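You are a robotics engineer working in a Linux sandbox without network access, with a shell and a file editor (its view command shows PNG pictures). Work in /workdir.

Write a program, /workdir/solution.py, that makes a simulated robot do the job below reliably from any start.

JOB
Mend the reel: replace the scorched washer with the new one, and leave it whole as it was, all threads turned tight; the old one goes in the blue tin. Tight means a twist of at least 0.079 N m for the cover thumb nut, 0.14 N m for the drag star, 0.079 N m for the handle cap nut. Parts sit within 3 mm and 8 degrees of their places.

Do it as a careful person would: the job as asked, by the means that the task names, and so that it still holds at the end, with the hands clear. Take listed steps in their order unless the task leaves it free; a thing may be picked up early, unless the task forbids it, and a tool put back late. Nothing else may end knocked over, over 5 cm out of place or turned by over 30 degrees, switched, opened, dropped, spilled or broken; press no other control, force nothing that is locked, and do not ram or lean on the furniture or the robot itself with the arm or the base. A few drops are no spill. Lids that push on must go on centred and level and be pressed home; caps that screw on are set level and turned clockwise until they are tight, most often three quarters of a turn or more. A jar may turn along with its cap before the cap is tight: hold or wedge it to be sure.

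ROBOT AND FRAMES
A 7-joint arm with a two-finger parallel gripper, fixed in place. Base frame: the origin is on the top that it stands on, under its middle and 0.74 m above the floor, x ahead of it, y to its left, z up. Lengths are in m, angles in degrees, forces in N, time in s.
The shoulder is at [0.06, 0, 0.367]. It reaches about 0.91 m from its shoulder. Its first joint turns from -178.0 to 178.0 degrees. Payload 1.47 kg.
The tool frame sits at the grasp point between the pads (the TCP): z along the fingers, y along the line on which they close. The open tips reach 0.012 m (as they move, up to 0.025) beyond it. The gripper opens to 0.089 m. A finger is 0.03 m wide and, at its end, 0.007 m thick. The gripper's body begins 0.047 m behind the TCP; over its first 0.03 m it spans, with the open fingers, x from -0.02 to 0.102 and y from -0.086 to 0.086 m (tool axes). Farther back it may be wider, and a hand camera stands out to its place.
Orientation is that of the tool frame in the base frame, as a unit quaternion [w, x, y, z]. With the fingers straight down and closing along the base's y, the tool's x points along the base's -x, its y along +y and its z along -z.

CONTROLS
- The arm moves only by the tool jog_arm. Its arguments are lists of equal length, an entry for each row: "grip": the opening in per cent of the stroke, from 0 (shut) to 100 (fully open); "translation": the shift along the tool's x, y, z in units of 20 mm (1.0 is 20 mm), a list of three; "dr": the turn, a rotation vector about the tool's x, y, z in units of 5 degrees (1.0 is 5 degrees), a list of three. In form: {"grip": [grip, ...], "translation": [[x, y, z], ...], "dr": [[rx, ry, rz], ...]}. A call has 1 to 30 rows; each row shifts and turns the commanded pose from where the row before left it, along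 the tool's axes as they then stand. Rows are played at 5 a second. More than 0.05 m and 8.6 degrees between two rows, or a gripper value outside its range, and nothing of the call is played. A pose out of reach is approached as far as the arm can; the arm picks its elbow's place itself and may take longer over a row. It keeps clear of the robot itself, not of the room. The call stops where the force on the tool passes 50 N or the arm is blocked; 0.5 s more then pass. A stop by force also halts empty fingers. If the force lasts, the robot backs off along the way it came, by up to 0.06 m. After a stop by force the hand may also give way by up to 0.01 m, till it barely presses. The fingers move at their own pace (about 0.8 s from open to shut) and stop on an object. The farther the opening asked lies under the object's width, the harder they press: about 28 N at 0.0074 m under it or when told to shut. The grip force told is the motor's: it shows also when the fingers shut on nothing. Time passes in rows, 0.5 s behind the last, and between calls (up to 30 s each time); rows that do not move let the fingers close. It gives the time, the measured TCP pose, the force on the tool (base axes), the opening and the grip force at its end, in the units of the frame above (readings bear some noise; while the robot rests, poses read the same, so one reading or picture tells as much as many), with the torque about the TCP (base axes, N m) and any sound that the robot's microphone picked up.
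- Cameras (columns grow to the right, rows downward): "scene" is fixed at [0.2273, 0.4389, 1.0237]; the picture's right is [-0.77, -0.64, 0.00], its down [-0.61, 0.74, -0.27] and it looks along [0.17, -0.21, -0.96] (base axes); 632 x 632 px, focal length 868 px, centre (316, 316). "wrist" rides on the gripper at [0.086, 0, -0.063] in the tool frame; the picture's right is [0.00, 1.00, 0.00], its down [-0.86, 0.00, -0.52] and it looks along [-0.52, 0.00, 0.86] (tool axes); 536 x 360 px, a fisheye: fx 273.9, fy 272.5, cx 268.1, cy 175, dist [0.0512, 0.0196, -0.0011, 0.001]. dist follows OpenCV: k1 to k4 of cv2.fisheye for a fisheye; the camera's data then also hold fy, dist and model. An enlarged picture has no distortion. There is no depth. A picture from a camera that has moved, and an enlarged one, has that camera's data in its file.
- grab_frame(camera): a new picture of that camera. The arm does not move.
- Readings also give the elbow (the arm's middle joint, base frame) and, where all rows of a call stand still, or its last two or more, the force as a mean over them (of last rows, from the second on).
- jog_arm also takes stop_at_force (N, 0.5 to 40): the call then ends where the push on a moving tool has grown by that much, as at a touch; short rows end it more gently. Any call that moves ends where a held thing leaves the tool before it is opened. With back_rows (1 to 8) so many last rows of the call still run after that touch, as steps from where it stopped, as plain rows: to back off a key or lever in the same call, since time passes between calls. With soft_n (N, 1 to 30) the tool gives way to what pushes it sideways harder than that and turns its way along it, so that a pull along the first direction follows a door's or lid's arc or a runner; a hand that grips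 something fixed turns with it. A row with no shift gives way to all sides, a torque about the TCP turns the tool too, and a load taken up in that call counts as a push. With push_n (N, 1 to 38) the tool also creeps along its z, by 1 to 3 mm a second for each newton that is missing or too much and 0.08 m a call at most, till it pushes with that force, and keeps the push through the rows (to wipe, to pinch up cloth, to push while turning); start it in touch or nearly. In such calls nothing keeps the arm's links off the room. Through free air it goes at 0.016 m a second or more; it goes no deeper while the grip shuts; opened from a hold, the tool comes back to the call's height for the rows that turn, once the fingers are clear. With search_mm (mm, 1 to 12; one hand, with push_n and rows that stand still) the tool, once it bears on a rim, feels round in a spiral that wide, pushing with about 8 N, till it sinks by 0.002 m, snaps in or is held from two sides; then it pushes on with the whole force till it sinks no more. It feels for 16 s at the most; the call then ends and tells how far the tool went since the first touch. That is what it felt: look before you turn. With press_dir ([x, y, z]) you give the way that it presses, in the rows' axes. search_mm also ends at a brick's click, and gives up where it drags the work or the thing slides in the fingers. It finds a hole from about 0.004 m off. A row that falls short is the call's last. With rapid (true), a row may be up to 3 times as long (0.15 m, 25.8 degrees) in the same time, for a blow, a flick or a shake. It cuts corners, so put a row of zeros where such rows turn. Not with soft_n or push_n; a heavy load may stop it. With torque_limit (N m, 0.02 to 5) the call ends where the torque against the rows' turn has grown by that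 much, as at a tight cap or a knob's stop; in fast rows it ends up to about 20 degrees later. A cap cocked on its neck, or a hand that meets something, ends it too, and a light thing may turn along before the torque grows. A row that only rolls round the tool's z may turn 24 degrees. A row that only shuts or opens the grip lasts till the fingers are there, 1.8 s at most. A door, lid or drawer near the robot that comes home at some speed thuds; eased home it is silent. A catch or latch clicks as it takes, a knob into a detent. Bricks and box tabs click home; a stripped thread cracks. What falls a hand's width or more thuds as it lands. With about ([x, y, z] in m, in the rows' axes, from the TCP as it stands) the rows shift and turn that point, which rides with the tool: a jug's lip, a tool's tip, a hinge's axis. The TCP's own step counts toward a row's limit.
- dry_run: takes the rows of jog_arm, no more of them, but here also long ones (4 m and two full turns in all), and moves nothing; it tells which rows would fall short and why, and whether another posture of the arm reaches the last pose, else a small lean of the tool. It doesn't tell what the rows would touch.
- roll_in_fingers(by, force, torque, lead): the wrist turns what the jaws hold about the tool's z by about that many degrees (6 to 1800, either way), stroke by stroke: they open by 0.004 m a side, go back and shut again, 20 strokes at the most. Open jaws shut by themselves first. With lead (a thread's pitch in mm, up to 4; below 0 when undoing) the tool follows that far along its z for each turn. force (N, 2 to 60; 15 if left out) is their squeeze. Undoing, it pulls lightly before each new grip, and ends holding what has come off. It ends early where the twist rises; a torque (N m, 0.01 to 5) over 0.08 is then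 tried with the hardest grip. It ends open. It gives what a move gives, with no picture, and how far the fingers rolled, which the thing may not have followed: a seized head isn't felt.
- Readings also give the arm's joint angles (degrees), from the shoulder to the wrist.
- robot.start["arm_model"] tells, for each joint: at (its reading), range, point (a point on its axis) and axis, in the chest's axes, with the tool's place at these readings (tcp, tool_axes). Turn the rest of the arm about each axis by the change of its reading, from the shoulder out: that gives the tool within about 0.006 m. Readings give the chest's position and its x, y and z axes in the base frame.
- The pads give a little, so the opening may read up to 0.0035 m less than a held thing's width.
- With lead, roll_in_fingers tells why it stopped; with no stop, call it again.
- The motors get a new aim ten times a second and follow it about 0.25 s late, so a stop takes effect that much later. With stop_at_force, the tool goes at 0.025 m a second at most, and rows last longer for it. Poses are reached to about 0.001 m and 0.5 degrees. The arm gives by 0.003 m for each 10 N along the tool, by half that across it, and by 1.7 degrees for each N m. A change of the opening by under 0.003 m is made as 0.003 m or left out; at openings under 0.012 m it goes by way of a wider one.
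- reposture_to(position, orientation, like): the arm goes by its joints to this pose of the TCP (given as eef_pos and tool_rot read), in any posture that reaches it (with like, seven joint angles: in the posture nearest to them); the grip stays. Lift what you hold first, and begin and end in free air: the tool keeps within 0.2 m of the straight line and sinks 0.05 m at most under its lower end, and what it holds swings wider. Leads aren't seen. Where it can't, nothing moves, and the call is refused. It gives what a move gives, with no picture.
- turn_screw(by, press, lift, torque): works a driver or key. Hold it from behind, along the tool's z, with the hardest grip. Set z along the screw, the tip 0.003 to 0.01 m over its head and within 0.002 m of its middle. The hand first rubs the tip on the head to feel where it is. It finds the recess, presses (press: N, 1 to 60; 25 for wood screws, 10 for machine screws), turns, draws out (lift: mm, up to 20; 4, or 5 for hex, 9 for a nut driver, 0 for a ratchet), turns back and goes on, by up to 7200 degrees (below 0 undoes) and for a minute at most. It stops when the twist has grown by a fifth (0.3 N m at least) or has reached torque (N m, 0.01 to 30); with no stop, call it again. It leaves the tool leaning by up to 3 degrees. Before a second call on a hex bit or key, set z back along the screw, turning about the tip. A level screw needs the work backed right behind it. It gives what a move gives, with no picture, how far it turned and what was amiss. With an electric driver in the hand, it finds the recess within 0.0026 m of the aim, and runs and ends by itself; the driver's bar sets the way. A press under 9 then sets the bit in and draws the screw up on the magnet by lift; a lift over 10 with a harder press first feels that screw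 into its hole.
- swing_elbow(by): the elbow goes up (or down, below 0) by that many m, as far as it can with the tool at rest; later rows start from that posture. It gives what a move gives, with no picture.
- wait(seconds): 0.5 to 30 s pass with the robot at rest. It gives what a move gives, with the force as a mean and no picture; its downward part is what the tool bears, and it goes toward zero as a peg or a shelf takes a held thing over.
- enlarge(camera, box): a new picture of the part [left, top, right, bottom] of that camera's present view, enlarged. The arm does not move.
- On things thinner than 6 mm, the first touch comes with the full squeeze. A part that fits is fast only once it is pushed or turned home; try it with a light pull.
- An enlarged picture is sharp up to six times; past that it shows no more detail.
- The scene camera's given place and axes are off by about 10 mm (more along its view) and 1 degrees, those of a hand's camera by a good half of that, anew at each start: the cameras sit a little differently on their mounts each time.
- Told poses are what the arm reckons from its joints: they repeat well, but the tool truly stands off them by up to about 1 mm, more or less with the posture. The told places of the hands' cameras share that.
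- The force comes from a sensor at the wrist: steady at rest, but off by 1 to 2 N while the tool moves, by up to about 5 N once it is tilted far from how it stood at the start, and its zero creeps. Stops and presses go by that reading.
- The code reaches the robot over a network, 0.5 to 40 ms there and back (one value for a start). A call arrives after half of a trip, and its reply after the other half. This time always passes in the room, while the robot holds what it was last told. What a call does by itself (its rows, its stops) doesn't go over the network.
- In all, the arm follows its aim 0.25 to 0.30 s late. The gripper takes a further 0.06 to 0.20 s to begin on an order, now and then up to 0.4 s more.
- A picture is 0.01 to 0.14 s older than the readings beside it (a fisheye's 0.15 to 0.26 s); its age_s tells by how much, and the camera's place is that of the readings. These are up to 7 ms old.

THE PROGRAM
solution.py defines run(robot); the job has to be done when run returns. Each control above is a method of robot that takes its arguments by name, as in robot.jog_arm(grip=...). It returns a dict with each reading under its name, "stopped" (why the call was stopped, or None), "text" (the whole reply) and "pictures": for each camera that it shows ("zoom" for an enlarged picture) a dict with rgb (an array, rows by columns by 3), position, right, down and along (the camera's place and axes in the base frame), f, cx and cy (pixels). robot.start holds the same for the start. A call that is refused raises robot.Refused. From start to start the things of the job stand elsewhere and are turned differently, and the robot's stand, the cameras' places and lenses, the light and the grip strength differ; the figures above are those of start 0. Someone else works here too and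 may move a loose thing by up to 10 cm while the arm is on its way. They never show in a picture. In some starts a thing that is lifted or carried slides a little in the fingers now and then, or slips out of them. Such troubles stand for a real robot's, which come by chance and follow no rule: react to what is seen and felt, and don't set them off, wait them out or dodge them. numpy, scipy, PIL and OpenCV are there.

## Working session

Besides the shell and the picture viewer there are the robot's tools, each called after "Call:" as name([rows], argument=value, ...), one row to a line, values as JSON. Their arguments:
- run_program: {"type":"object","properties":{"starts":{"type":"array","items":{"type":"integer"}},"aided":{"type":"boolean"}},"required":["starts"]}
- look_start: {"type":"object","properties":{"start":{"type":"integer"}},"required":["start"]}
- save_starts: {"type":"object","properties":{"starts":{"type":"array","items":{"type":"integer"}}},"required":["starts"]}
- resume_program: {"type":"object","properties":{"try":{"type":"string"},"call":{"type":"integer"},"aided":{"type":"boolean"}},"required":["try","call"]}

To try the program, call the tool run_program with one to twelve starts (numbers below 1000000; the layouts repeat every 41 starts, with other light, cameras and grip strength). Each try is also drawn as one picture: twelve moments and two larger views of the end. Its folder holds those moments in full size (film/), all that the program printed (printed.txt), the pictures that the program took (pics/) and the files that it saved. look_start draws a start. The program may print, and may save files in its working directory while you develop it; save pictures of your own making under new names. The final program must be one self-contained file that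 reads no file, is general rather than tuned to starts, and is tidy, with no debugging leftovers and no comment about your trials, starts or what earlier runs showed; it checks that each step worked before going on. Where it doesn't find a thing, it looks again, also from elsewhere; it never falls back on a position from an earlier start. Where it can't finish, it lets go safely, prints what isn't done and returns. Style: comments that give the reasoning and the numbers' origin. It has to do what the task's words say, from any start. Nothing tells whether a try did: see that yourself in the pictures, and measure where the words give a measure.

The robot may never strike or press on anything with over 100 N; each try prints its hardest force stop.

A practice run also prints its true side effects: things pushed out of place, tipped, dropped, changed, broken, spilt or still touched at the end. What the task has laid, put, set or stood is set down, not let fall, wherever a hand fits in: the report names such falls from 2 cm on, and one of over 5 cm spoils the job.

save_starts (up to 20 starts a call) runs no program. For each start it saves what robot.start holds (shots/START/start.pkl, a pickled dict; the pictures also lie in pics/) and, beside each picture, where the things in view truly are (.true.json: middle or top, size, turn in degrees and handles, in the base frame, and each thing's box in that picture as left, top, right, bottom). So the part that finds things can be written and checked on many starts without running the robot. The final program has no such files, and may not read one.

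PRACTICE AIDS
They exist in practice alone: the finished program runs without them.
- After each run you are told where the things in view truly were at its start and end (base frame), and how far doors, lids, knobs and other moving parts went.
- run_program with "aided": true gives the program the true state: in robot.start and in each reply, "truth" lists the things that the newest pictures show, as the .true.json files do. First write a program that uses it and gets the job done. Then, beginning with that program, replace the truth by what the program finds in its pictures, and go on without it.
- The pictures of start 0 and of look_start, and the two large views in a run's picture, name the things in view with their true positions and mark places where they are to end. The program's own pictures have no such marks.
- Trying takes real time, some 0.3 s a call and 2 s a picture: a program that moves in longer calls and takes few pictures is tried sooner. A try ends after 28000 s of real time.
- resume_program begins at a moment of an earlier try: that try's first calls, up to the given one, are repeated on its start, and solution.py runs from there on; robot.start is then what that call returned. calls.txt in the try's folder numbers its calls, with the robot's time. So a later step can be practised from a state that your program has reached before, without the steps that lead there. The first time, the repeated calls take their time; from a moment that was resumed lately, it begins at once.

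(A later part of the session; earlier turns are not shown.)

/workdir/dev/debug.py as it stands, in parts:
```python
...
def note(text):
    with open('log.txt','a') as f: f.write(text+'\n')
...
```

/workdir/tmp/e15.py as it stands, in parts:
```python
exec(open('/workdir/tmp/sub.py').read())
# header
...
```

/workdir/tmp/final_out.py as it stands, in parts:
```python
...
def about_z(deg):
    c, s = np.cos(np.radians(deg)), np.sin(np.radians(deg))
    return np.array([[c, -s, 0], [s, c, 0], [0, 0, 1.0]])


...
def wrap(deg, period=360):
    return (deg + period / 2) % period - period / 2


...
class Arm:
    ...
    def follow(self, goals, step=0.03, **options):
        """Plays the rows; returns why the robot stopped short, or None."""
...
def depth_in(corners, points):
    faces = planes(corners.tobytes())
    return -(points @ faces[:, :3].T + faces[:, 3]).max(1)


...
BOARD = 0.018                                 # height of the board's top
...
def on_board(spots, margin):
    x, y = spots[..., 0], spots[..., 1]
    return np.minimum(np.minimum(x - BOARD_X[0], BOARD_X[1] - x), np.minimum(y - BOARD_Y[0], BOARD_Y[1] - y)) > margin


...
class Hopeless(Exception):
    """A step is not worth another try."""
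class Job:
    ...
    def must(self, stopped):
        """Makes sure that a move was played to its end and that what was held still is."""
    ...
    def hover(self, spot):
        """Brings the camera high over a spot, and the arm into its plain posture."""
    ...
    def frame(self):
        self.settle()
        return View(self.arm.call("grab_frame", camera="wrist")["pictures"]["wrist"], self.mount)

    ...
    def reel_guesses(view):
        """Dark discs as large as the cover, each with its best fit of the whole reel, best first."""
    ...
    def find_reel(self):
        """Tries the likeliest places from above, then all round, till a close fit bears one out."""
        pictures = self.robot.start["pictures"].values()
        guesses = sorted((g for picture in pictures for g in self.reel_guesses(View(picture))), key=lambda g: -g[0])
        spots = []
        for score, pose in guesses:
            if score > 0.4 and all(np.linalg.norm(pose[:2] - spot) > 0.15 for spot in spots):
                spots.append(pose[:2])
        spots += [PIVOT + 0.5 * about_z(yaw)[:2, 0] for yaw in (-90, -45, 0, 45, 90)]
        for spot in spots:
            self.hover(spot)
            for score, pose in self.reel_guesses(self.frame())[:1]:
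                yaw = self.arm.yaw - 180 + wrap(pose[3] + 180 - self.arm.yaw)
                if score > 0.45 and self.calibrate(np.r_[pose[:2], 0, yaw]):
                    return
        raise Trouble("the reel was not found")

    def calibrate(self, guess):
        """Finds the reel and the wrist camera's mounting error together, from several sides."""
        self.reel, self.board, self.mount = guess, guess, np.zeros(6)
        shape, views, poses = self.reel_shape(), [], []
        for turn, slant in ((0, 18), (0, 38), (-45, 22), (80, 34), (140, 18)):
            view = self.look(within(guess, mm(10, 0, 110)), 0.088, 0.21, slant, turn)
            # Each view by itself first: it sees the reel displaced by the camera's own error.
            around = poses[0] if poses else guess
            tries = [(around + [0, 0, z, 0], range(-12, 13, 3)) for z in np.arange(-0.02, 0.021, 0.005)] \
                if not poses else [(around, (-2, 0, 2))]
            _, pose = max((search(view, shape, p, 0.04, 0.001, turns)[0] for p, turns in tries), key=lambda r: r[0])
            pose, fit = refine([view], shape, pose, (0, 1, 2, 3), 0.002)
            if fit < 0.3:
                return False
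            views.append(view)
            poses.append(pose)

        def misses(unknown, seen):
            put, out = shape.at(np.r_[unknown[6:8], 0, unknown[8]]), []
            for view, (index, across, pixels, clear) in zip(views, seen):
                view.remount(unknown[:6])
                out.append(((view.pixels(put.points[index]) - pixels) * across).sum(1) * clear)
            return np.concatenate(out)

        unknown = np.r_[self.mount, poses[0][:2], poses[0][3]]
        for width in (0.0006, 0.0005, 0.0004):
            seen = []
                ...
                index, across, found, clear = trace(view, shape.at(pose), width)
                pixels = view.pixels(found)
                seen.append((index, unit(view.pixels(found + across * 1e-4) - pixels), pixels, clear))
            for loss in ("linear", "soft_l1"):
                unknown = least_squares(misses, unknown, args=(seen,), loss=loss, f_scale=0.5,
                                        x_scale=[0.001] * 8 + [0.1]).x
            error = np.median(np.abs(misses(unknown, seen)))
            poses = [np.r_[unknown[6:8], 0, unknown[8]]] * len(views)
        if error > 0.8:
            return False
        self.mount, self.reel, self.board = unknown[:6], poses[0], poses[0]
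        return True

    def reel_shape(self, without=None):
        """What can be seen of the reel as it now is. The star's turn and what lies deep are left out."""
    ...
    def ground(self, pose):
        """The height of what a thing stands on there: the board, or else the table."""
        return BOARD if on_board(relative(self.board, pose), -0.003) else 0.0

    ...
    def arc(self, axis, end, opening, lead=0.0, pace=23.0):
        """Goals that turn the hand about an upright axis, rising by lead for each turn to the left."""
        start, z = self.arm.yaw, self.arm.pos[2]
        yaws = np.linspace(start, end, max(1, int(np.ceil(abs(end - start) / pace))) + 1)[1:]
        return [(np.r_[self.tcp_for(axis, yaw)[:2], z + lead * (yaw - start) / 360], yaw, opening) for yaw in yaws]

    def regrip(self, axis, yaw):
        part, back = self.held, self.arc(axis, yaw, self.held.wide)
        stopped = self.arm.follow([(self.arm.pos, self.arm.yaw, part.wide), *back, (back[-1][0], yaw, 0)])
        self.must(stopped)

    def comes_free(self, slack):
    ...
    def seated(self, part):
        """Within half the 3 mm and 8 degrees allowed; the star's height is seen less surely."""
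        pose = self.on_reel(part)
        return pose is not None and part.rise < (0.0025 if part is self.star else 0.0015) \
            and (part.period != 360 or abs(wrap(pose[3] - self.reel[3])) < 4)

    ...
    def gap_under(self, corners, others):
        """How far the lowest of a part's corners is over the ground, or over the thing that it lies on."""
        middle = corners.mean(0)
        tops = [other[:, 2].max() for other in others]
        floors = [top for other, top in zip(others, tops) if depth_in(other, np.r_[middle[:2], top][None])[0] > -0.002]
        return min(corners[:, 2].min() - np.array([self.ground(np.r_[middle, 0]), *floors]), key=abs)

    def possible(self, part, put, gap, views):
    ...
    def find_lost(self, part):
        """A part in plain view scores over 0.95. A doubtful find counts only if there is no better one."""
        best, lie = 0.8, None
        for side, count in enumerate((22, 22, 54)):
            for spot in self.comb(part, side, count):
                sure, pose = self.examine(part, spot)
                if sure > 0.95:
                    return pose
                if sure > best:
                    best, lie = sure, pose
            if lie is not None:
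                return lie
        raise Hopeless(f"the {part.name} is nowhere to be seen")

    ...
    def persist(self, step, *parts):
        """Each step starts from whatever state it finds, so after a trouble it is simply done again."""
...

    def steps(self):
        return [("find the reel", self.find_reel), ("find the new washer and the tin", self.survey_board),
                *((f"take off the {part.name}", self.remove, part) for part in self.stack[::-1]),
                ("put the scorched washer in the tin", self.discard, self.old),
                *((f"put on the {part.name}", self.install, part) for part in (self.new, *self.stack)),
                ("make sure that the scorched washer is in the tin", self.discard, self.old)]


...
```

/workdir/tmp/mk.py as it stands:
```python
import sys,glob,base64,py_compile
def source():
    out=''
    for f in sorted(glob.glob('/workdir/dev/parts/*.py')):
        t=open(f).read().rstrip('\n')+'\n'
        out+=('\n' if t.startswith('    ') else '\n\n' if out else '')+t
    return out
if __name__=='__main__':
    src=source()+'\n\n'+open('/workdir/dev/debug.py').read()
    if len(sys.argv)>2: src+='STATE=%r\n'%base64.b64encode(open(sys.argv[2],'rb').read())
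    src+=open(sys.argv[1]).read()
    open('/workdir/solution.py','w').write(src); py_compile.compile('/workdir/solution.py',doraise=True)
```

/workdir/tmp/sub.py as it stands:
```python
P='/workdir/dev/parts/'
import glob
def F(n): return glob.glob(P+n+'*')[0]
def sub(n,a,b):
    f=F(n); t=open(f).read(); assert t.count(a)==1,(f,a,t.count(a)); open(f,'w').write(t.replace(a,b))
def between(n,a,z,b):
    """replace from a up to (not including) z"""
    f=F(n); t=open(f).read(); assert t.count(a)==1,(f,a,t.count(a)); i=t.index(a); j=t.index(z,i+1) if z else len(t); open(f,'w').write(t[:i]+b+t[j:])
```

```bash
cd /workdir && tail -60 runs/049_start92/log.txt | cut -c1-200
```

```text
  between 0.63 [ 0.086 -1.014  0.     0.475  1.327] | [ 0.607 -1.1   -0.71 ]
  down c=639 t=1312 p=(26.9,-1.1) foot=143.3 e=(-0.4,-0.0,0.0) yaw=-0.2 w=14.8 F=(0.9,0.5,0.4) Tz=0.01 
  down c=642 t=1315 p=(26.6,-1.7) foot=143.6 e=(0.1,0.0,-0.0) yaw=-0.2 w=14.8 F=(1.3,0.7,0.4) Tz=0.01 
  down c=645 t=1321 p=(27.3,-1.1) foot=137.7 e=(-0.7,-0.7,0.0) yaw=-0.2 w=14.8 F=(0.3,-0.0,0.8) Tz=0.01 
reel 0.67 [-0.335 -0.357  0.    -0.226]
  pinpoint 0.90 0.88 [ 0.009 -0.751  0.     0.225]
  on reel 0.83 0.55 [0.001 0.    0.227 0.254]
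[saved s17 at call 653]
== 17 put on the handle cap nut
reel 0.65 [0.115 0.263 0.    0.019]
  pinpoint 0.74 0.86 [ 0.007 -0.68   0.     0.   ]
  pinpoint 0.77 0.96 [-0.17  -0.025  0.     0.   ]
  between 0.89 [ 0.293 -0.287  0.     0.     0.376] | [ 0.062 -0.34  -0.399]
  grasp c=664 t=1344 p=(88.2,-123.4) tip=20.8 e=(0.3,-0.1,-0.2) yaw=36.7 w=15.1 F=(0.9,-0.5,0.7) Tz=0.01 
  between 0.93 [ 0.214 -1.076  0.     0.    -0.504] | [-0.292 -1.083 -0.395]
  over c=667 t=1349 p=(30.8,0.7) foot=155.4 e=(-0.3,-0.5,-0.6) yaw=36.7 w=15.1 F=(0.3,0.1,0.1) Tz=0.01 
  down c=668 t=1353 p=(31.1,0.7) foot=147.0 e=(-0.0,-0.5,0.0) yaw=36.7 w=15.1 F=(0.9,0.7,0.6) Tz=0.01 
  started c=672 t=1360 p=(30.3,-3.2) foot=146.0 e=(-0.1,-0.3,0.4) yaw=-35.7 w=15.1 F=(1.9,-0.4,1.1) Tz=0.0 
  pull 0.001 1.9
  pull 0.002 4.5
  do 0.60 False c=677 t=1368 p=(30.3,-2.9) foot=146.2 e=(-0.1,-0.0,0.8) yaw=-35.7 w=15.1 F=(2.0,0.5,0.8) Tz=0.01 
  do 0.80 False c=679 t=1373 p=(30.3,-2.7) foot=146.6 e=(-0.1,0.3,1.4) yaw=-35.8 w=15.1 F=(2.3,0.8,3.3) Tz=0.0 
  do 1.00 False c=681 t=1377 p=(30.2,-2.7) foot=145.4 e=(-0.1,0.1,0.4) yaw=-35.3 w=15.1 F=(1.9,0.4,0.6) Tz=-0.01 
  do 1.20 False c=683 t=1381 p=(29.9,-2.4) foot=145.4 e=(-0.5,0.5,0.6) yaw=-35.7 w=15.1 F=(1.8,1.7,0.5) Tz=-0.01 
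  do 1.40 False c=685 t=1385 p=(30.4,-2.8) foot=144.9 e=(0.0,0.1,0.3) yaw=-35.7 w=15.1 F=(1.3,0.2,0.7) Tz=-0.01 
  do 1.60 False c=687 t=1389 p=(29.9,-2.4) foot=144.1 e=(-0.4,0.5,-0.3) yaw=-35.8 w=15.1 F=(-0.8,1.9,0.4) Tz=0.0 
  do 1.80 False c=689 t=1393 p=(30.5,-2.9) foot=144.3 e=(0.2,0.0,0.1) yaw=-35.8 w=15.1 F=(2.3,0.1,0.6) Tz=-0.01 
  do 2.00 False c=691 t=1398 p=(30.5,-2.6) foot=144.0 e=(0.2,0.3,-0.0) yaw=-35.7 w=15.1 F=(1.8,-0.2,0.2) Tz=0.0 
  do 2.20 False c=693 t=1402 p=(30.3,-3.2) foot=143.7 e=(-0.0,-0.2,-0.1) yaw=-35.7 w=15.1 F=(2.7,0.6,0.9) Tz=0.01 
  do 2.40 False c=695 t=1406 p=(30.3,-3.2) foot=143.5 e=(-0.0,-0.2,-0.1) yaw=-35.3 w=15.1 F=(2.0,-0.1,0.6) Tz=0.01 
  do 2.60 False c=697 t=1410 p=(30.6,-3.1) foot=143.4 e=(0.2,-0.2,-0.0) yaw=-35.5 w=15.1 F=(2.6,0.4,-0.1) Tz=0.01 
  do 2.80 False c=699 t=1414 p=(30.0,-2.7) foot=142.8 e=(-0.3,0.2,-0.4) yaw=-35.8 w=15.1 F=(1.0,1.5,0.5) Tz=0.01 
  do 3.00 False c=701 t=1418 p=(30.7,-3.2) foot=143.3 e=(0.3,-0.4,0.3) yaw=-35.5 w=15.1 F=(3.6,-1.1,1.6) Tz=0.01 
  do 3.20 False c=703 t=1422 p=(30.2,-2.9) foot=143.2 e=(-0.2,0.1,0.4) yaw=-35.7 w=15.1 F=(1.8,0.0,0.6) Tz=0.0 
  do 3.40 False c=705 t=1426 p=(30.1,-3.0) foot=142.4 e=(-0.3,-0.1,-0.2) yaw=-35.8 w=15.1 F=(1.3,0.2,0.3) Tz=0.01 
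  do 3.60 False c=707 t=1430 p=(30.2,-3.2) foot=142.6 e=(-0.1,-0.2,0.2) yaw=-35.6 w=15.1 F=(1.8,-1.3,0.2) Tz=0.0 
  do 3.80 False c=709 t=1434 p=(30.2,-3.0) foot=142.6 e=(-0.1,-0.1,0.4) yaw=-35.7 w=15.1 F=(2.3,-0.1,1.0) Tz=0.0 
  do 4.00 False c=711 t=1438 p=(30.3,-3.2) foot=142.1 e=(-0.1,-0.3,0.1) yaw=-35.5 w=15.1 F=(2.0,-0.2,0.8) Tz=-0.01 
  do 4.20 False c=713 t=1442 p=(29.8,-3.1) foot=141.8 e=(-0.5,-0.1,-0.0) yaw=-35.7 w=15.1 F=(0.9,-0.5,0.3) Tz=0.0 
  do 4.40 False c=715 t=1446 p=(30.5,-3.3) foot=141.9 e=(0.1,-0.4,0.3) yaw=-35.7 w=15.1 F=(3.7,-2.0,1.5) Tz=0.01 
  do 4.60 False c=717 t=1451 p=(30.5,-3.5) foot=141.7 e=(0.2,-0.6,0.3) yaw=-35.7 w=15.1 F=(0.8,-1.0,0.0) Tz=0.03 
  do 4.80 False c=719 t=1455 p=(30.3,-3.4) foot=141.2 e=(-0.1,-0.5,-0.0) yaw=-35.8 w=15.1 F=(4.4,-2.6,1.6) Tz=0.0 
  do 5.00 False c=721 t=1459 p=(30.5,-3.6) foot=141.3 e=(0.1,-0.7,0.3) yaw=-35.9 w=15.1 F=(4.0,-1.5,1.6) Tz=0.01 
  do 5.20 False c=723 t=1465 p=(29.8,-3.1) foot=141.0 e=(-0.5,-0.2,0.2) yaw=-35.7 w=15.1 F=(0.3,-0.4,0.9) Tz=0.01 
  do 5.40 False c=725 t=1472 p=(30.0,-3.3) foot=141.0 e=(-0.3,-0.4,0.4) yaw=-35.3 w=15.1 F=(0.4,-0.9,0.7) Tz=0.03 
  do 5.58 True c=727 t=1477 p=(30.8,-3.0) foot=141.2 e=(0.0,0.0,0.0) yaw=-28.4 w=15.1 F=(1.3,-0.8,0.1) Tz=0.02 
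  do 5.70 False c=729 t=1483 p=(30.5,-3.4) foot=141.2 e=(0.1,-0.6,0.1) yaw=-35.7 w=15.1 F=(2.3,-2.1,1.8) Tz=0.04 
  do 5.88 True c=731 t=1489 p=(30.5,-3.2) foot=141.1 e=(0.0,0.0,0.0) yaw=-29.7 w=15.1 F=(0.1,-1.8,1.0) Tz=0.02 
  do 5.98 True c=733 t=1495 p=(31.2,-3.3) foot=141.2 e=(0.0,0.0,0.0) yaw=-29.9 w=15.1 F=(1.3,-0.3,0.7) Tz=0.01 
  do 6.06 True c=735 t=1501 p=(31.1,-2.8) foot=141.3 e=(0.0,0.0,0.0) yaw=-22.4 w=15.1 F=(0.8,-0.7,0.8) Tz=0.0 
  do 6.06 True c=737 t=1505 p=(31.0,0.1) foot=141.3 e=(0.0,0.0,0.0) yaw=13.3 w=15.1 F=(0.2,-0.9,0.6) Tz=-0.04 
reel 0.54 [-0.337 -0.074  0.    -1.149]
  pinpoint 0.71 0.86 [0.049 0.309 0.    0.   ]
  on reel 0.65 0.85 [-0.337  0.22   0.073  0.   ]
[saved s18 at call 745]
== 18 make sure that the scorched washer is in the tin
  pinpoint 0.93 0.71 [-0.312 -0.014  0.     0.076]
  pinpoint 0.92 0.82 [-0.93   1.253  0.     0.   ]
[saved s19 at call 750]
DONE
```

```bash
cd /workdir && ls runs/049_start85/pics | head -12; cat dev/debug.py; cat dev/r3b.py
```

```text
000_scene.json
000_scene.png
000_wrist.json
000_wrist.png
003_wrist.json
003_wrist.png
006_zoom.json
006_zoom.png
009_zoom.json
009_zoom.png
011_zoom.json
011_zoom.png
np.set_printoptions(precision=3, suppress=True, linewidth=200)
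import pickle, base64, traceback
def note(text):
    with open('log.txt','a') as f: f.write(text+'\n')
def guarded(f):
    def run(robot):
        try: f(robot)
        except Exception as e: note(traceback.format_exc()); print('FAILED',repr(e)[:200])
    return run
_calls=[0]; _cap=[2600]
def show(job,tag=''):
    a=job.arm; r=a.now; p,R=a.measured(); T=about_z(-job.reel[3]); d=T@(p-job.reel[:3])*1e3; F=T@a.force; e=T@(p-a.pos)*1e3
    skip=('t','eef_pos','tool_rot','ft_force','wrist_torque','width','finger_force','joint angles','elbow','chest position','chest axes',"joints allow a turn about the tool's z of",'mean force')
    extra=[l for l in r['text'].split('\n') if l.split(':')[0] not in skip and 'asked' not in l]
    foot=f" foot={job.foot()*1e3:.1f}" if job.held else f" tip={(p[2]-tip_reach(a.width))*1e3:.1f}"
    note(f"  {tag} c={_calls[0]} t={r['t']:.0f} p=({d[0]:.1f},{d[1]:.1f}){foot} e=({e[0]:.1f},{e[1]:.1f},{e[2]:.1f}) yaw={wrap(yaw_of(R)-job.facing):.1f} w={a.width*1e3:.1f} F=({F[0]:.1f},{F[1]:.1f},{F[2]:.1f}) Tz={r['wrist_torque'][2]} "+' | '.join(extra)[:90])
_oc=Arm.call
def _call(self,name,**k):
    _calls[0]+=1
    if _calls[0]>_cap[0]: raise RuntimeError('call cap')
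    r=_oc(self,name,**k)
    if 'thud' in r['text'] or 'crack' in r['text']: note(f"!! sound c={_calls[0]} "+[l for l in r['text'].split('\n') if 'thud' in l or 'crack' in l][0])
    return r
Arm.call=_call
_or=Arm.reaches
def _reaches(self,*a,**k):
    _calls[0]+=1; return _or(self,*a,**k)
Arm.reaches=_reaches
def dropped(job,part):
    show(job,f"!! DROP {part.name} at {relative(job.board,part.pose)}"); save(job,f'drop{_calls[0]}')
def troubled(job,t):
    if job.reel is not None: show(job,f"!! TROUBLE {t}")
    else: note(f"!! TROUBLE {t}")
    save(job,f'c{_calls[0]}')
def save(job,tag):
    d=dict(job.__dict__); d.pop('robot'); a=d.pop('arm'); d['_arm']={k:v for k,v in a.__dict__.items() if k not in('robot','now')}; d['_calls']=_calls[0]
    d.pop('lens'); parts=job.things
    class P(pickle.Pickler):
        def persistent_id(s,o):
            if isinstance(o,Thing): return ('part',parts.index(o))
    d['_parts']=[{k:v for k,v in p.__dict__.items() if k in('pose','rise','astray')} for p in parts]
    for k in [k for k in d if k.startswith('view')]: d.pop(k)
    with open(f'state_{tag}.pkl','wb') as f: P(f).dump(d)
    note(f'[saved {tag} at call {_calls[0]}]')
def restore(robot,blob):
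    import io
    job=Job.__new__(Job); job.robot=robot; job.arm=Arm(robot)
    st=dict(robot.start); pic=robot.grab_frame(camera='wrist')['pictures']['wrist']; st['pictures']={'wrist':pic}
    class Fake: start=st
    f=Job(Fake); parts=f.things; job.__dict__.update({k:v for k,v in f.__dict__.items() if k not in('robot','arm')})
    class U(pickle.Unpickler):
        def persistent_load(s,i): return parts[i[1]]
    d=U(io.BytesIO(base64.b64decode(blob))).load()
    job.arm.__dict__.update(d.pop('_arm')); _calls[0]=d.pop('_calls')+1
    for p,v in zip(parts,d.pop('_parts')): p.__dict__.update(v)
    d.setdefault('in_vain',[]); d.pop('searches',0); job.__dict__.update(d); return job
def do_steps(job,first=0,last=99):
    for i,(name,*step) in list(enumerate(job.steps()))[first:last]:
        job._step=i; note(f"== {i} {name}"); job.persist(*step); job._step=i+1; save(job,f's{i+1}')
    job.free_hand(); note('DONE')
def found(job,part,pose):
    m=pose[:3]+attitude(pose)@part.body.middle
    note(f"FOUND {part.name} c={_calls[0]} {relative(job.board,np.r_[m,0])[:3]*1e3} tilt {tilt_of(pose):.0f} base {m}")
    if not any(job.arm.tilt): save(job,f'f{_calls[0]}')
@guarded
def run(robot):
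    job=restore(robot,STATE); _cap[0]=_calls[0]+170; job.free_hand(); do_steps(job,job._step,job._step+1)
```

View /workdir/runs/049_start85/pics/003_wrist.png

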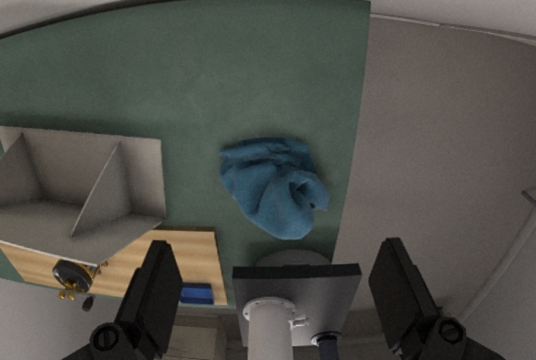

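```bash
cd /workdir && cat > tmp/e50.py <<'EOF'
exec(open('/workdir/tmp/sub.py').read())
sub('40','''            self.hover(spot)
            for score, pose in self.reel_guesses(self.frame())[:1]:
                note(f"guess {score:.2f} {pose}")
                yaw = self.arm.yaw - 180 + wrap(pose[3] + 180 - self.arm.yaw)
                if score > 0.45 and self.calibrate(np.r_[pose[:2], 0, yaw]):
                    return
''','''            # From aside the reel's turn is easily seen wrong, so the hand first goes right over it.
            for _ in range(3):
                self.hover(spot)
                score, pose = [*self.reel_guesses(self.frame()), (0, None)][0]
                note(f"guess {score:.2f} {pose} from {spot}")
                if score < 0.4 or np.linalg.norm(pose[:2] - spot) < 0.08:
                    break
                spot = pose[:2]
            if score > 0.45:
                yaw = self.arm.yaw - 180 + wrap(pose[3] + 180 - self.arm.yaw)
                if self.calibrate(np.r_[pose[:2], 0, yaw]):
                    return
''')
sub('40','''        shape, views, poses = self.reel_shape(), [], []
''','''        shape, views, poses, fits = self.reel_shape(), [], [], []
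''')
sub('40','''            poses.append(pose)

''','''            poses.append(pose)
            fits.append(fit)

''')
sub('40','''        if error > 0.8:
            return False
''','''        # The cover's round rim, two fifths of the lines, fits whatever the turn.
        if error > 0.8 or np.mean(fits) < 0.48:
            return False
''')
sub('60','''        part, back = self.held, self.arc(axis, yaw, self.held.wide)
        stopped = self.arm.follow([(self.arm.pos, self.arm.yaw, part.wide), *back, (back[-1][0], yaw, 0)])
        self.must(stopped)
''','''        """Opens, turns back and shuts; no lower than the part's seat, should it have slid up in the fingers."""
        arm, wide, lowest = self.arm, self.held.wide, [-np.inf, -np.inf, axis[2] - self.hold[2]]
        back = [(np.maximum(pos, lowest), *rest) for pos, *rest in self.arc(axis, yaw, wide)]
        self.must(arm.follow([(arm.pos, arm.yaw, wide), *back, (back[-1][0], yaw, 0)]))
''')
sub('65','''        """How far the lowest of a part's corners is over the ground, or over the thing that it lies on."""
        middle = corners.mean(0)
        tops = [other[:, 2].max() for other in others]
        floors = [top for other, top in zip(others, tops) if depth_in(other, np.r_[middle[:2], top][None])[0] > -0.002]
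        return min(corners[:, 2].min() - np.array([self.ground(np.r_[middle, 0]), *floors]), key=abs)
''','''        """How far a part's corners are over the ground, over the board's edge, or over the thing that it lies on."""
        middle, heights = corners.mean(0), corners[:, 2]
        tops = [other[:, 2].max() for other in others]
        floors = [top for other, top in zip(others, tops) if depth_in(other, np.r_[middle[:2], top][None])[0] > -0.002]
        floors += [self.ground(np.r_[middle, 0]), BOARD * on_board((corners - self.board[:3]) @ about_z(self.board[3]), 0)]
        return min(((heights - floor).min() for floor in floors), key=abs)
''')
sub('65','''        """A part in plain view scores over 0.95. A doubtful find counts only if there is no better one."""
        best, lie = 0.8, None
''','''        """A part in plain view scores over 0.95. A doubtful find counts only if there is no better one.

        Once a find has been reached for in vain, more is asked of the next, and more sides are looked from."""
        best, lie, doubts = 0.8, None, min(2, len(self.in_vain))
''')
sub('65','''                if sure > 0.95:
''','''                if sure > 0.95 + 0.12 * doubts:
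''')
sub('65','''            if lie is not None:
                return lie
''','''            if lie is not None and side >= doubts:
                return lie
''')
sub('68','''    def steps(self):
''','''    def check_handle(self):
        """Turning the cap nut may drag the handle askew on its square; then both are put on anew."""
        for _ in range(3):
            if self.seated(self.handle):
                return
            self.persist(self.remove, self.cap)
            self.persist(self.install, self.handle)
            self.persist(self.install, self.cap)
        raise Hopeless("it sits askew")

    def steps(self):
''')
sub('68','''                ("make sure that the scorched washer is in the tin", self.discard, self.old)]''',
'''                ("make sure that the handle sits straight", self.check_handle),
                ("make sure that the scorched washer is in the tin", self.discard, self.old)]''')
EOF
python3 tmp/e50.py && python3 tmp/final.py tmp/final_out.py; grep -n "c=6[0-9][0-9]\|c=7" runs/049_start84/log.txt | head -20; ls runs/049_start84/*.pkl runs/049_start92/*.pkl
```

```text
undefined set()
1923 lines; over 120: [(1574, 123)]
41:  undo 4.7 False c=70 t=144 p=(30.2,1.2) foot=148.3 e=(0.3,-1.3,-0.4) yaw=36.3 w=15.1 F=(1.3,-2.9,1.3) Tz=0.02 
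42:  undo 4.9 False c=72 t=148 p=(30.4,1.4) foot=149.0 e=(0.5,-1.1,0.1) yaw=36.4 w=15.1 F=(-0.0,-2.7,0.4) Tz=-0.01 
43:  undo 5.1 False c=74 t=152 p=(30.0,1.3) foot=148.9 e=(0.0,-1.2,-0.2) yaw=36.4 w=15.1 F=(0.3,-2.5,0.8) Tz=-0.01 
44:  undo 5.3 False c=76 t=156 p=(29.8,1.0) foot=149.7 e=(-0.1,-1.5,0.4) yaw=36.3 w=15.1 F=(1.1,-3.1,1.0) Tz=0.0 
45:  undo 5.5 False c=78 t=160 p=(30.2,1.3) foot=149.6 e=(0.2,-1.2,0.1) yaw=36.3 w=15.1 F=(1.6,-3.0,1.2) Tz=0.01 
350:  grasp c=615 t=1263 p=(30.5,-154.7) tip=19.2 e=(-0.3,0.2,0.2) yaw=-2.3 w=14.9 F=(-0.1,-0.2,-0.1) Tz=-0.01 
352:!! sound c=618 heard: thud
353:  !! DROP handle at [ 0.036 -0.149  0.16  -0.238] c=618 t=1267 p=(30.4,-150.2) tip=162.0 e=(0.0,0.0,0.0) yaw=-2.3 w=0.0 F=(0.4,0.2,0.0) Tz=-0.03 heard: thud | stopped in row 8: the held thing left the tool; the commanded pose is now th
355:  !! TROUBLE the handle slipped out of the fingers c=619 t=1268 p=(30.2,-150.0) tip=161.0 e=(-0.2,0.2,-0.1) yaw=-2.3 w=22.7 F=(0.2,0.3,-0.2) Tz=-0.02 
runs/049_start84/state_c1165.pkl
runs/049_start84/state_c1451.pkl
runs/049_start84/state_c1730.pkl
runs/049_start84/state_c2010.pkl
runs/049_start84/state_c2303.pkl
runs/049_start84/state_c2578.pkl
runs/049_start84/state_c619.pkl
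runs/049_start84/state_c890.pkl
runs/049_start84/state_drop618.pkl
runs/049_start84/state_f1157.pkl
runs/049_start84/state_f1443.pkl
runs/049_start84/state_f1722.pkl
runs/049_start84/state_f2002.pkl
runs/049_start84/state_f2294.pkl
runs/049_start84/state_f2569.pkl
runs/049_start84/state_f882.pkl
runs/049_start84/state_s1.pkl
runs/049_start84/state_s10.pkl
runs/049_start84/state_s11.pkl
runs/049_start84/state_s12.pkl
runs/049_start84/state_s13.pkl
runs/049_start84/state_s14.pkl
runs/049_start84/state_s15.pkl
runs/049_start84/state_s16.pkl
runs/049_start84/state_s2.pkl
runs/049_start84/state_s3.pkl
runs/049_start84/state_s4.pkl
runs/049_start84/state_s5.pkl
runs/049_start84/state_s6.pkl
runs/049_start84/state_s7.pkl
runs/049_start84/state_s8.pkl
runs/049_start84/state_s9.pkl
runs/049_start92/state_c456.pkl
runs/049_start92/state_f480.pkl
runs/049_start92/state_s1.pkl
runs/049_start92/state_s10.pkl
runs/049_start92/state_s11.pkl
runs/049_start92/state_s12.pkl
runs/049_start92/state_s13.pkl
runs/049_start92/state_s14.pkl
runs/049_start92/state_s15.pkl
runs/049_start92/state_s16.pkl
runs/049_start92/state_s17.pkl
runs/049_start92/state_s18.pkl
runs/049_start92/state_s19.pkl
runs/049_start92/state_s2.pkl
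runs/049_start92/state_s3.pkl
runs/049_start92/state_s4.pkl
runs/049_start92/state_s5.pkl
runs/049_start92/state_s6.pkl
runs/049_start92/state_s7.pkl
runs/049_start92/state_s8.pkl
runs/049_start92/state_s9.pkl
```

```bash
cd /workdir && cat > tmp/e51.py <<'EOF'
exec(open('/workdir/tmp/sub.py').read())
sub('65','''        floors += [self.ground(np.r_[middle, 0]), BOARD * on_board((corners - self.board[:3]) @ about_z(self.board[3]), 0)]
''','''        over_board = on_board((corners - self.board[:3]) @ about_z(self.board[3]), 0)
        floors += [self.ground(np.r_[middle, 0]), BOARD * over_board]
''')
EOF
python3 tmp/e51.py && python3 tmp/final.py tmp/final_out.py; cat dev/r3.py; python3 tmp/mk.py dev/r3.py runs/049_start92/state_s18.pkl
```

```text
undefined set()
1924 lines; over 120: []
@guarded
def run(robot):
    job=restore(robot,STATE); job.free_hand(); do_steps(job,job._step)
```

Call:
resume_program(try="049_start92", call=745)

```text
start 92: the program ran to its end; ended at 1898 s after 208 calls; force stops 0; side effects: none; picture: runs/050_start92/film.png
truly, at the start (base frame, m): new washer middle [0.269, -0.283, 0.033], turned 135.0 degrees; reel side cover middle [0.308, -0.484, 0.103], turned 135.0 degrees; drag sleeve middle [0.289, -0.465, 0.112], turned 135.0 degrees; reel handle middle [0.277, -0.453, 0.159], turned 135.0 degrees; cover thumb nut middle [0.349, -0.474, 0.112], turned 135.0 degrees; cover thumb nut middle [0.298, -0.525, 0.112], turned 135.0 degrees; drag star middle [0.289, -0.465, 0.129], turned 135.0 degrees; handle cap nut middle [0.289, -0.465, 0.151], turned 135.0 degrees; tin top [0.177, -0.191, 0.022], turned 135.0 degrees; trolling reel frame middle [0.306, -0.486, 0.086], turned 135.0 degrees; reel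 leaflet middle [0.165, -0.711, 0.133], turned 127.0 degrees; reel project board middle [0.336, -0.456, 0.018], turned 135.0 degrees; blue tin middle [0.177, -0.191, 0.029], turned 135.0 degrees
truly, at the end (base frame, m): reel side cover middle [0.307, -0.484, 0.102], turned 138.0 degrees; reel handle middle [0.274, -0.456, 0.159], turned 140.0 degrees; cover thumb nut middle [0.348, -0.473, 0.112], turned 125.0 degrees; cover thumb nut middle [0.3, -0.527, 0.112], turned -75.0 degrees; drag star middle [0.287, -0.467, 0.129], turned -42.0 degrees; handle cap nut middle [0.287, -0.467, 0.151], turned 153.0 degrees; scorched washer middle [0.177, -0.194, 0.025], turned 135.0 degrees; tin top [0.177, -0.192, 0.022], turned 135.0 degrees; blue tin middle [0.177, -0.192, 0.029], turned 135.0 degrees; trolling reel frame middle [0.306, -0.487, 0.086], turned 138.0 degrees; reel project board middle [0.336, -0.457, 0.018], turned 135.0 degrees
```

```bash
cd /workdir && grep -v "^  do \|^  undo\|pull" runs/050_start92/log.txt | cut -c1-170 | head -70; grep "^  do" runs/050_start92/log.txt | tail -4
```

```text
== 18 make sure that the handle sits straight
reel 0.50 [ 0.013  0.061  0.    -0.028]
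  pinpoint 0.84 0.84 [ 1.003 -0.16   0.     1.139]
  on reel 0.73 0.69 [-0.121  0.13  -0.197 -7.984]
reel 0.54 [-0.382  0.042  0.    -0.023]
  pinpoint 0.73 0.88 [0.076 0.026 0.    0.   ]
  on reel 0.64 0.83 [ 0.268  0.217 -0.012  0.   ]
  grasp c=763 t=1540 p=(30.1,-2.2) tip=147.2 e=(-0.3,-0.1,0.2) yaw=-36.1 w=16.0 F=(0.7,0.3,0.8) Tz=0.01 
  lifted False c=839 t=1684 p=(30.3,2.6) foot=160.0 e=(0.1,0.1,0.0) yaw=36.0 w=15.1 F=(0.2,0.1,0.3) Tz=0.01 
place handle cap nut [ 0.118 -0.106  0.018 36.775]
  set 1.7 c=842 t=1691 p=(120.3,-106.0) foot=19.7 e=(-0.3,-0.3,-0.0) yaw=35.9 w=15.1 F=(0.1,-0.4,0.9) Tz=0.01 
  pinpoint 0.88 0.67 [-0.494  0.368  0.     0.   ]
reel 0.58 [ 0.796 -0.897  0.     3.007]
  pinpoint 0.91 0.89 [ 0.203 -0.158  0.     1.279]
  on reel 0.76 0.87 [-0.475  0.644 -0.269 -1.788]
reel 0.56 [-0.4    0.412  0.     0.686]
  pinpoint 0.80 0.88 [0.081 0.095 0.    0.   ]
  pinpoint 0.82 0.75 [0.133 0.219 0.    0.   ]
  between 0.74 [-0.206 -0.071  0.     0.     0.834] | [-1.322  0.003 -1.723]
  grasp c=863 t=1720 p=(112.3,-111.4) tip=21.2 e=(-0.3,0.7,0.1) yaw=35.8 w=15.1 F=(0.6,-0.4,0.9) Tz=0.01 
  between 0.83 [ 0.002 -1.02   0.     0.    -0.427] | [-0.596 -1.032 -0.507]
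  over c=866 t=1725 p=(30.8,1.7) foot=156.7 e=(-0.3,0.0,0.7) yaw=35.8 w=15.1 F=(0.6,-1.0,0.8) Tz=0.02 
  down c=867 t=1729 p=(31.4,2.0) foot=148.9 e=(0.4,0.3,0.0) yaw=35.7 w=15.1 F=(0.7,-0.6,1.1) Tz=0.0 
  started c=871 t=1738 p=(30.5,-2.1) foot=147.0 e=(0.0,0.3,-0.5) yaw=-36.2 w=15.1 F=(1.5,0.5,0.9) Tz=-0.01 
reel 0.58 [ 0.24   0.641  0.    -1.38 ]
  pinpoint 0.73 0.75 [-0.16  -0.131  0.     0.   ]
  on reel 0.75 0.67 [ 0.164 -0.057  0.192  0.   ]
reel 0.58 [ 0.18 -0.27  0.   -0.  ]
  pinpoint 0.85 0.87 [ 0.627 -0.431  0.    -1.269]
  on reel 0.71 0.52 [-0.05   0.399  0.348  1.736]
[saved s19 at call 947]
== 19 make sure that the scorched washer is in the tin
  pinpoint 0.93 0.76 [-0.508 -0.305  0.    -0.08 ]
  pinpoint 0.93 0.85 [-1.053  1.606  0.     0.   ]
[saved s20 at call 952]
DONE
  do 5.80 False c=927 t=1859 p=(30.1,-2.4) foot=144.5 e=(-0.3,-0.1,0.7) yaw=-36.4 w=15.1 F=(2.4,1.7,0.8) Tz=-0.01 
  do 6.00 False c=929 t=1865 p=(29.8,-2.0) foot=144.4 e=(-0.6,0.5,0.6) yaw=-36.1 w=15.1 F=(2.1,1.7,1.4) Tz=0.01 
  do 6.06 True c=931 t=1870 p=(30.3,0.1) foot=144.1 e=(0.0,0.0,0.0) yaw=13.4 w=15.1 F=(1.8,-1.9,0.7) Tz=-0.01 
  do 6.06 True c=933 t=1872 p=(30.7,0.3) foot=143.6 e=(0.0,0.0,0.0) yaw=12.6 w=15.1 F=(1.4,-1.8,0.8) Tz=-0.05 
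```

```bash
cd /workdir && python3 tmp/mk.py dev/r3.py runs/049_start84/state_c619.pkl
```

```text
(no output)
```

Call:
resume_program(try="049_start84", call=619)

```text
start 84: the program ran to its end; ended at 1636 s after 192 calls; force stops 0; side effects: none; picture: runs/051_start84/film.png
truly, at the start (base frame, m): new washer middle [0.304, -0.247, 0.033], turned 135.0 degrees; reel side cover middle [0.343, -0.449, 0.103], turned 135.0 degrees; drag sleeve middle [0.324, -0.43, 0.112], turned 135.0 degrees; reel handle middle [0.312, -0.418, 0.159], turned 135.0 degrees; cover thumb nut middle [0.384, -0.439, 0.112], turned 135.0 degrees; cover thumb nut middle [0.333, -0.49, 0.112], turned 135.0 degrees; drag star middle [0.324, -0.43, 0.129], turned 135.0 degrees; handle cap nut middle [0.324, -0.43, 0.151], turned 135.0 degrees; tin top [0.212, -0.155, 0.022], turned 135.0 degrees; trolling reel frame middle [0.342, -0.45, 0.086], turned 135.0 degrees; reel leaflet middle [0.156, -0.668, 0.133], turned 117.0 degrees; reel project board middle [0.371, -0.421, 0.018], turned 135.0 degrees; blue tin middle [0.212, -0.155, 0.029], turned 135.0 degrees
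truly, at the end (base frame, m): reel side cover middle [0.343, -0.45, 0.103], turned 137.0 degrees; drag sleeve middle [0.323, -0.432, 0.112], turned 125.0 degrees; reel handle middle [0.311, -0.42, 0.159], turned 136.0 degrees; cover thumb nut middle [0.384, -0.439, 0.112], turned 124.0 degrees; cover thumb nut middle [0.335, -0.491, 0.112], turned 114.0 degrees; drag star middle [0.323, -0.432, 0.129], turned -44.0 degrees; handle cap nut middle [0.323, -0.432, 0.151], turned 116.0 degrees; scorched washer middle [0.213, -0.158, 0.025], turned 135.0 degrees; tin top [0.212, -0.156, 0.022], turned 135.0 degrees; blue tin middle [0.212, -0.156, 0.029], turned 135.0 degrees; trolling reel frame middle [0.342, -0.452, 0.086], turned 137.0 degrees; reel project board middle [0.371, -0.421, 0.018], turned 135.0 degrees
the handle has to be laid down the right way round first
```

```bash
cd /workdir && grep -v "^  do \|^  undo\|pull\|  lie \|colour" runs/051_start84/log.txt | cut -c1-170 | head -50; python3 tmp/final.py; cp -r dev/parts dev/parts_v8
```

```text
== 16 put on the handle
reel 0.75 [ 0.131 -0.     0.    -0.092]
  pinpoint 0.76 0.92 [-0.139  0.418  0.     0.   ]
  comb handle 0,-2 0.68 [  52.845 -197.011   18.   ]
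  sure 1.45
FOUND handle c=635 [  53.741 -195.721   26.187] tilt 90 base [ 0.443 -0.273  0.026]
[saved f635 at call 635]
  way 7 [78.531 30.002 -0.245] span 0.0224 release -60
  fetch c=642 t=1313 p=(82.6,-228.6) tip=14.4 e=(-0.3,0.4,-0.0) yaw=78.4 w=22.7 F=(-0.3,0.5,0.3) Tz=-0.01 
  stand 0.025 -30 -60 None [-135.867 -149.123   62.147]
  stood -1.1 c=652 t=1334 p=(-140.8,-144.6) foot=27.1 e=(-0.1,0.1,0.0) yaw=-30.3 w=22.7 F=(0.2,0.2,0.5) Tz=0.05 
  sure 1.33
FOUND handle c=663 [-129.31  -105.931   38.901] tilt 0 base [ 0.509 -0.466  0.039]
[saved f663 at call 663]
  between 0.71 [ 0.893 -0.144  0.    -0.201  0.435] | [-0.646 -0.186 -1.476]
  grasp c=668 t=1365 p=(-124.7,-87.0) tip=19.0 e=(-0.5,0.1,-0.0) yaw=60.0 w=14.9 F=(0.1,0.1,0.3) Tz=-0.02 
  !! TROUBLE the handle has to be laid down the right way round first c=668 t=1365 p=(-124.7,-87.0) foot=18.0 e=(-0.5,0.1,-0.0) yaw=60.0 w=14.9 F=(0.1,0.1,0.3) Tz=-0.02 
[saved c668 at call 668]
place handle [ 0.261  0.023  0.018 61.987]
  set -0.1 c=672 t=1380 p=(260.9,14.3) foot=17.9 e=(-0.9,0.2,0.0) yaw=-119.9 w=14.9 F=(0.1,-0.0,-0.3) Tz=-0.02 
reel 0.74 [-0.317  0.061  0.    -0.023]
  pinpoint 0.75 0.86 [0.336 0.549 0.    0.   ]
  pinpoint 0.95 0.98 [ 0.644  1.064  0.    -0.068]
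  between 0.88 [-0.094  0.016  0.     0.067 -0.681] | [-1.011 -0.044 -0.96 ]
  grasp c=686 t=1405 p=(261.2,15.1) tip=19.5 e=(-0.2,0.0,0.5) yaw=59.9 w=14.9 F=(0.4,0.1,0.0) Tz=-0.01 
  between 0.71 [ 0.008 -0.296  0.    -0.117 -0.567] | [-0.656 -0.334 -0.346]
  over c=689 t=1411 p=(26.2,0.1) foot=156.5 e=(-1.0,0.0,0.5) yaw=0.2 w=14.9 F=(-0.1,0.6,-0.9) Tz=-0.03 
  down c=690 t=1413 p=(26.9,0.1) foot=151.6 e=(-0.3,0.0,0.0) yaw=0.2 w=14.9 F=(0.2,0.3,-0.7) Tz=-0.02 
  down c=691 t=1416 p=(27.2,0.5) foot=143.4 e=(0.1,0.5,0.0) yaw=0.2 w=14.9 F=(0.8,-0.0,0.4) Tz=-0.01 
  down c=692 t=1418 p=(27.4,0.4) foot=143.3 e=(0.2,0.4,0.0) yaw=0.2 w=14.9 F=(0.8,0.0,0.3) Tz=-0.02 
  between 0.71 [ 0.636 -0.492  0.    -0.032  0.242] | [ 0.569 -0.533 -0.38 ]
  down c=696 t=1422 p=(27.3,0.0) foot=142.8 e=(-0.5,0.1,0.0) yaw=0.2 w=14.9 F=(0.6,-0.0,-0.4) Tz=-0.02 
  down c=699 t=1426 p=(27.1,-0.3) foot=143.4 e=(0.0,0.5,0.0) yaw=0.2 w=14.9 F=(1.3,0.1,0.1) Tz=-0.02 
  down c=702 t=1432 p=(27.9,0.2) foot=137.7 e=(-0.7,-0.4,0.0) yaw=0.2 w=14.9 F=(-0.3,0.3,0.0) Tz=-0.01 
reel 0.57 [0.096 0.528 0.    0.51 ]
  pinpoint 0.91 0.90 [ 0.004 -0.342  0.    -0.271]
  on reel 0.81 0.81 [ 0.402 -0.055  0.446 -0.504]
[saved s17 at call 710]
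== 17 put on the handle cap nut
reel 0.63 [ 0.106 -0.183  0.     0.017]
  pinpoint 0.72 0.92 [0.25  0.078 0.    0.   ]
  pinpoint 0.74 0.94 [0.142 0.145 0.    0.   ]
  between 0.87 [ 0.36   0.114  0.     0.    -0.368] | [-0.243  0.063 -0.669]
  grasp c=721 t=1455 p=(86.0,-124.1) tip=21.4 e=(-0.9,0.3,0.3) yaw=35.9 w=15.1 F=(0.1,0.1,0.4) Tz=-0.02 
  between 0.89 [ 0.664 -0.29   0.     0.     0.047] | [-0.034 -0.394 -0.761]
  over c=724 t=1461 p=(30.3,2.8) foot=155.7 e=(-0.3,0.5,-0.3) yaw=35.9 w=15.1 F=(0.4,0.3,-0.1) Tz=-0.02 
  down c=725 t=1464 p=(31.1,1.9) foot=149.0 e=(0.5,-0.4,0.0) yaw=35.9 w=15.1 F=(1.2,-1.1,-1.2) Tz=-0.01 
  started c=729 t=1472 p=(30.4,-3.2) foot=148.0 e=(0.5,-1.2,0.4) yaw=-36.3 w=15.1 F=(2.7,-2.7,1.2) Tz=-0.03 
reel 0.61 [-0.55  -0.045  0.    -0.354]
  pinpoint 0.78 0.88 [-0.359  0.118  0.     0.   ]
undefined set()
1924 lines; over 120: []
```

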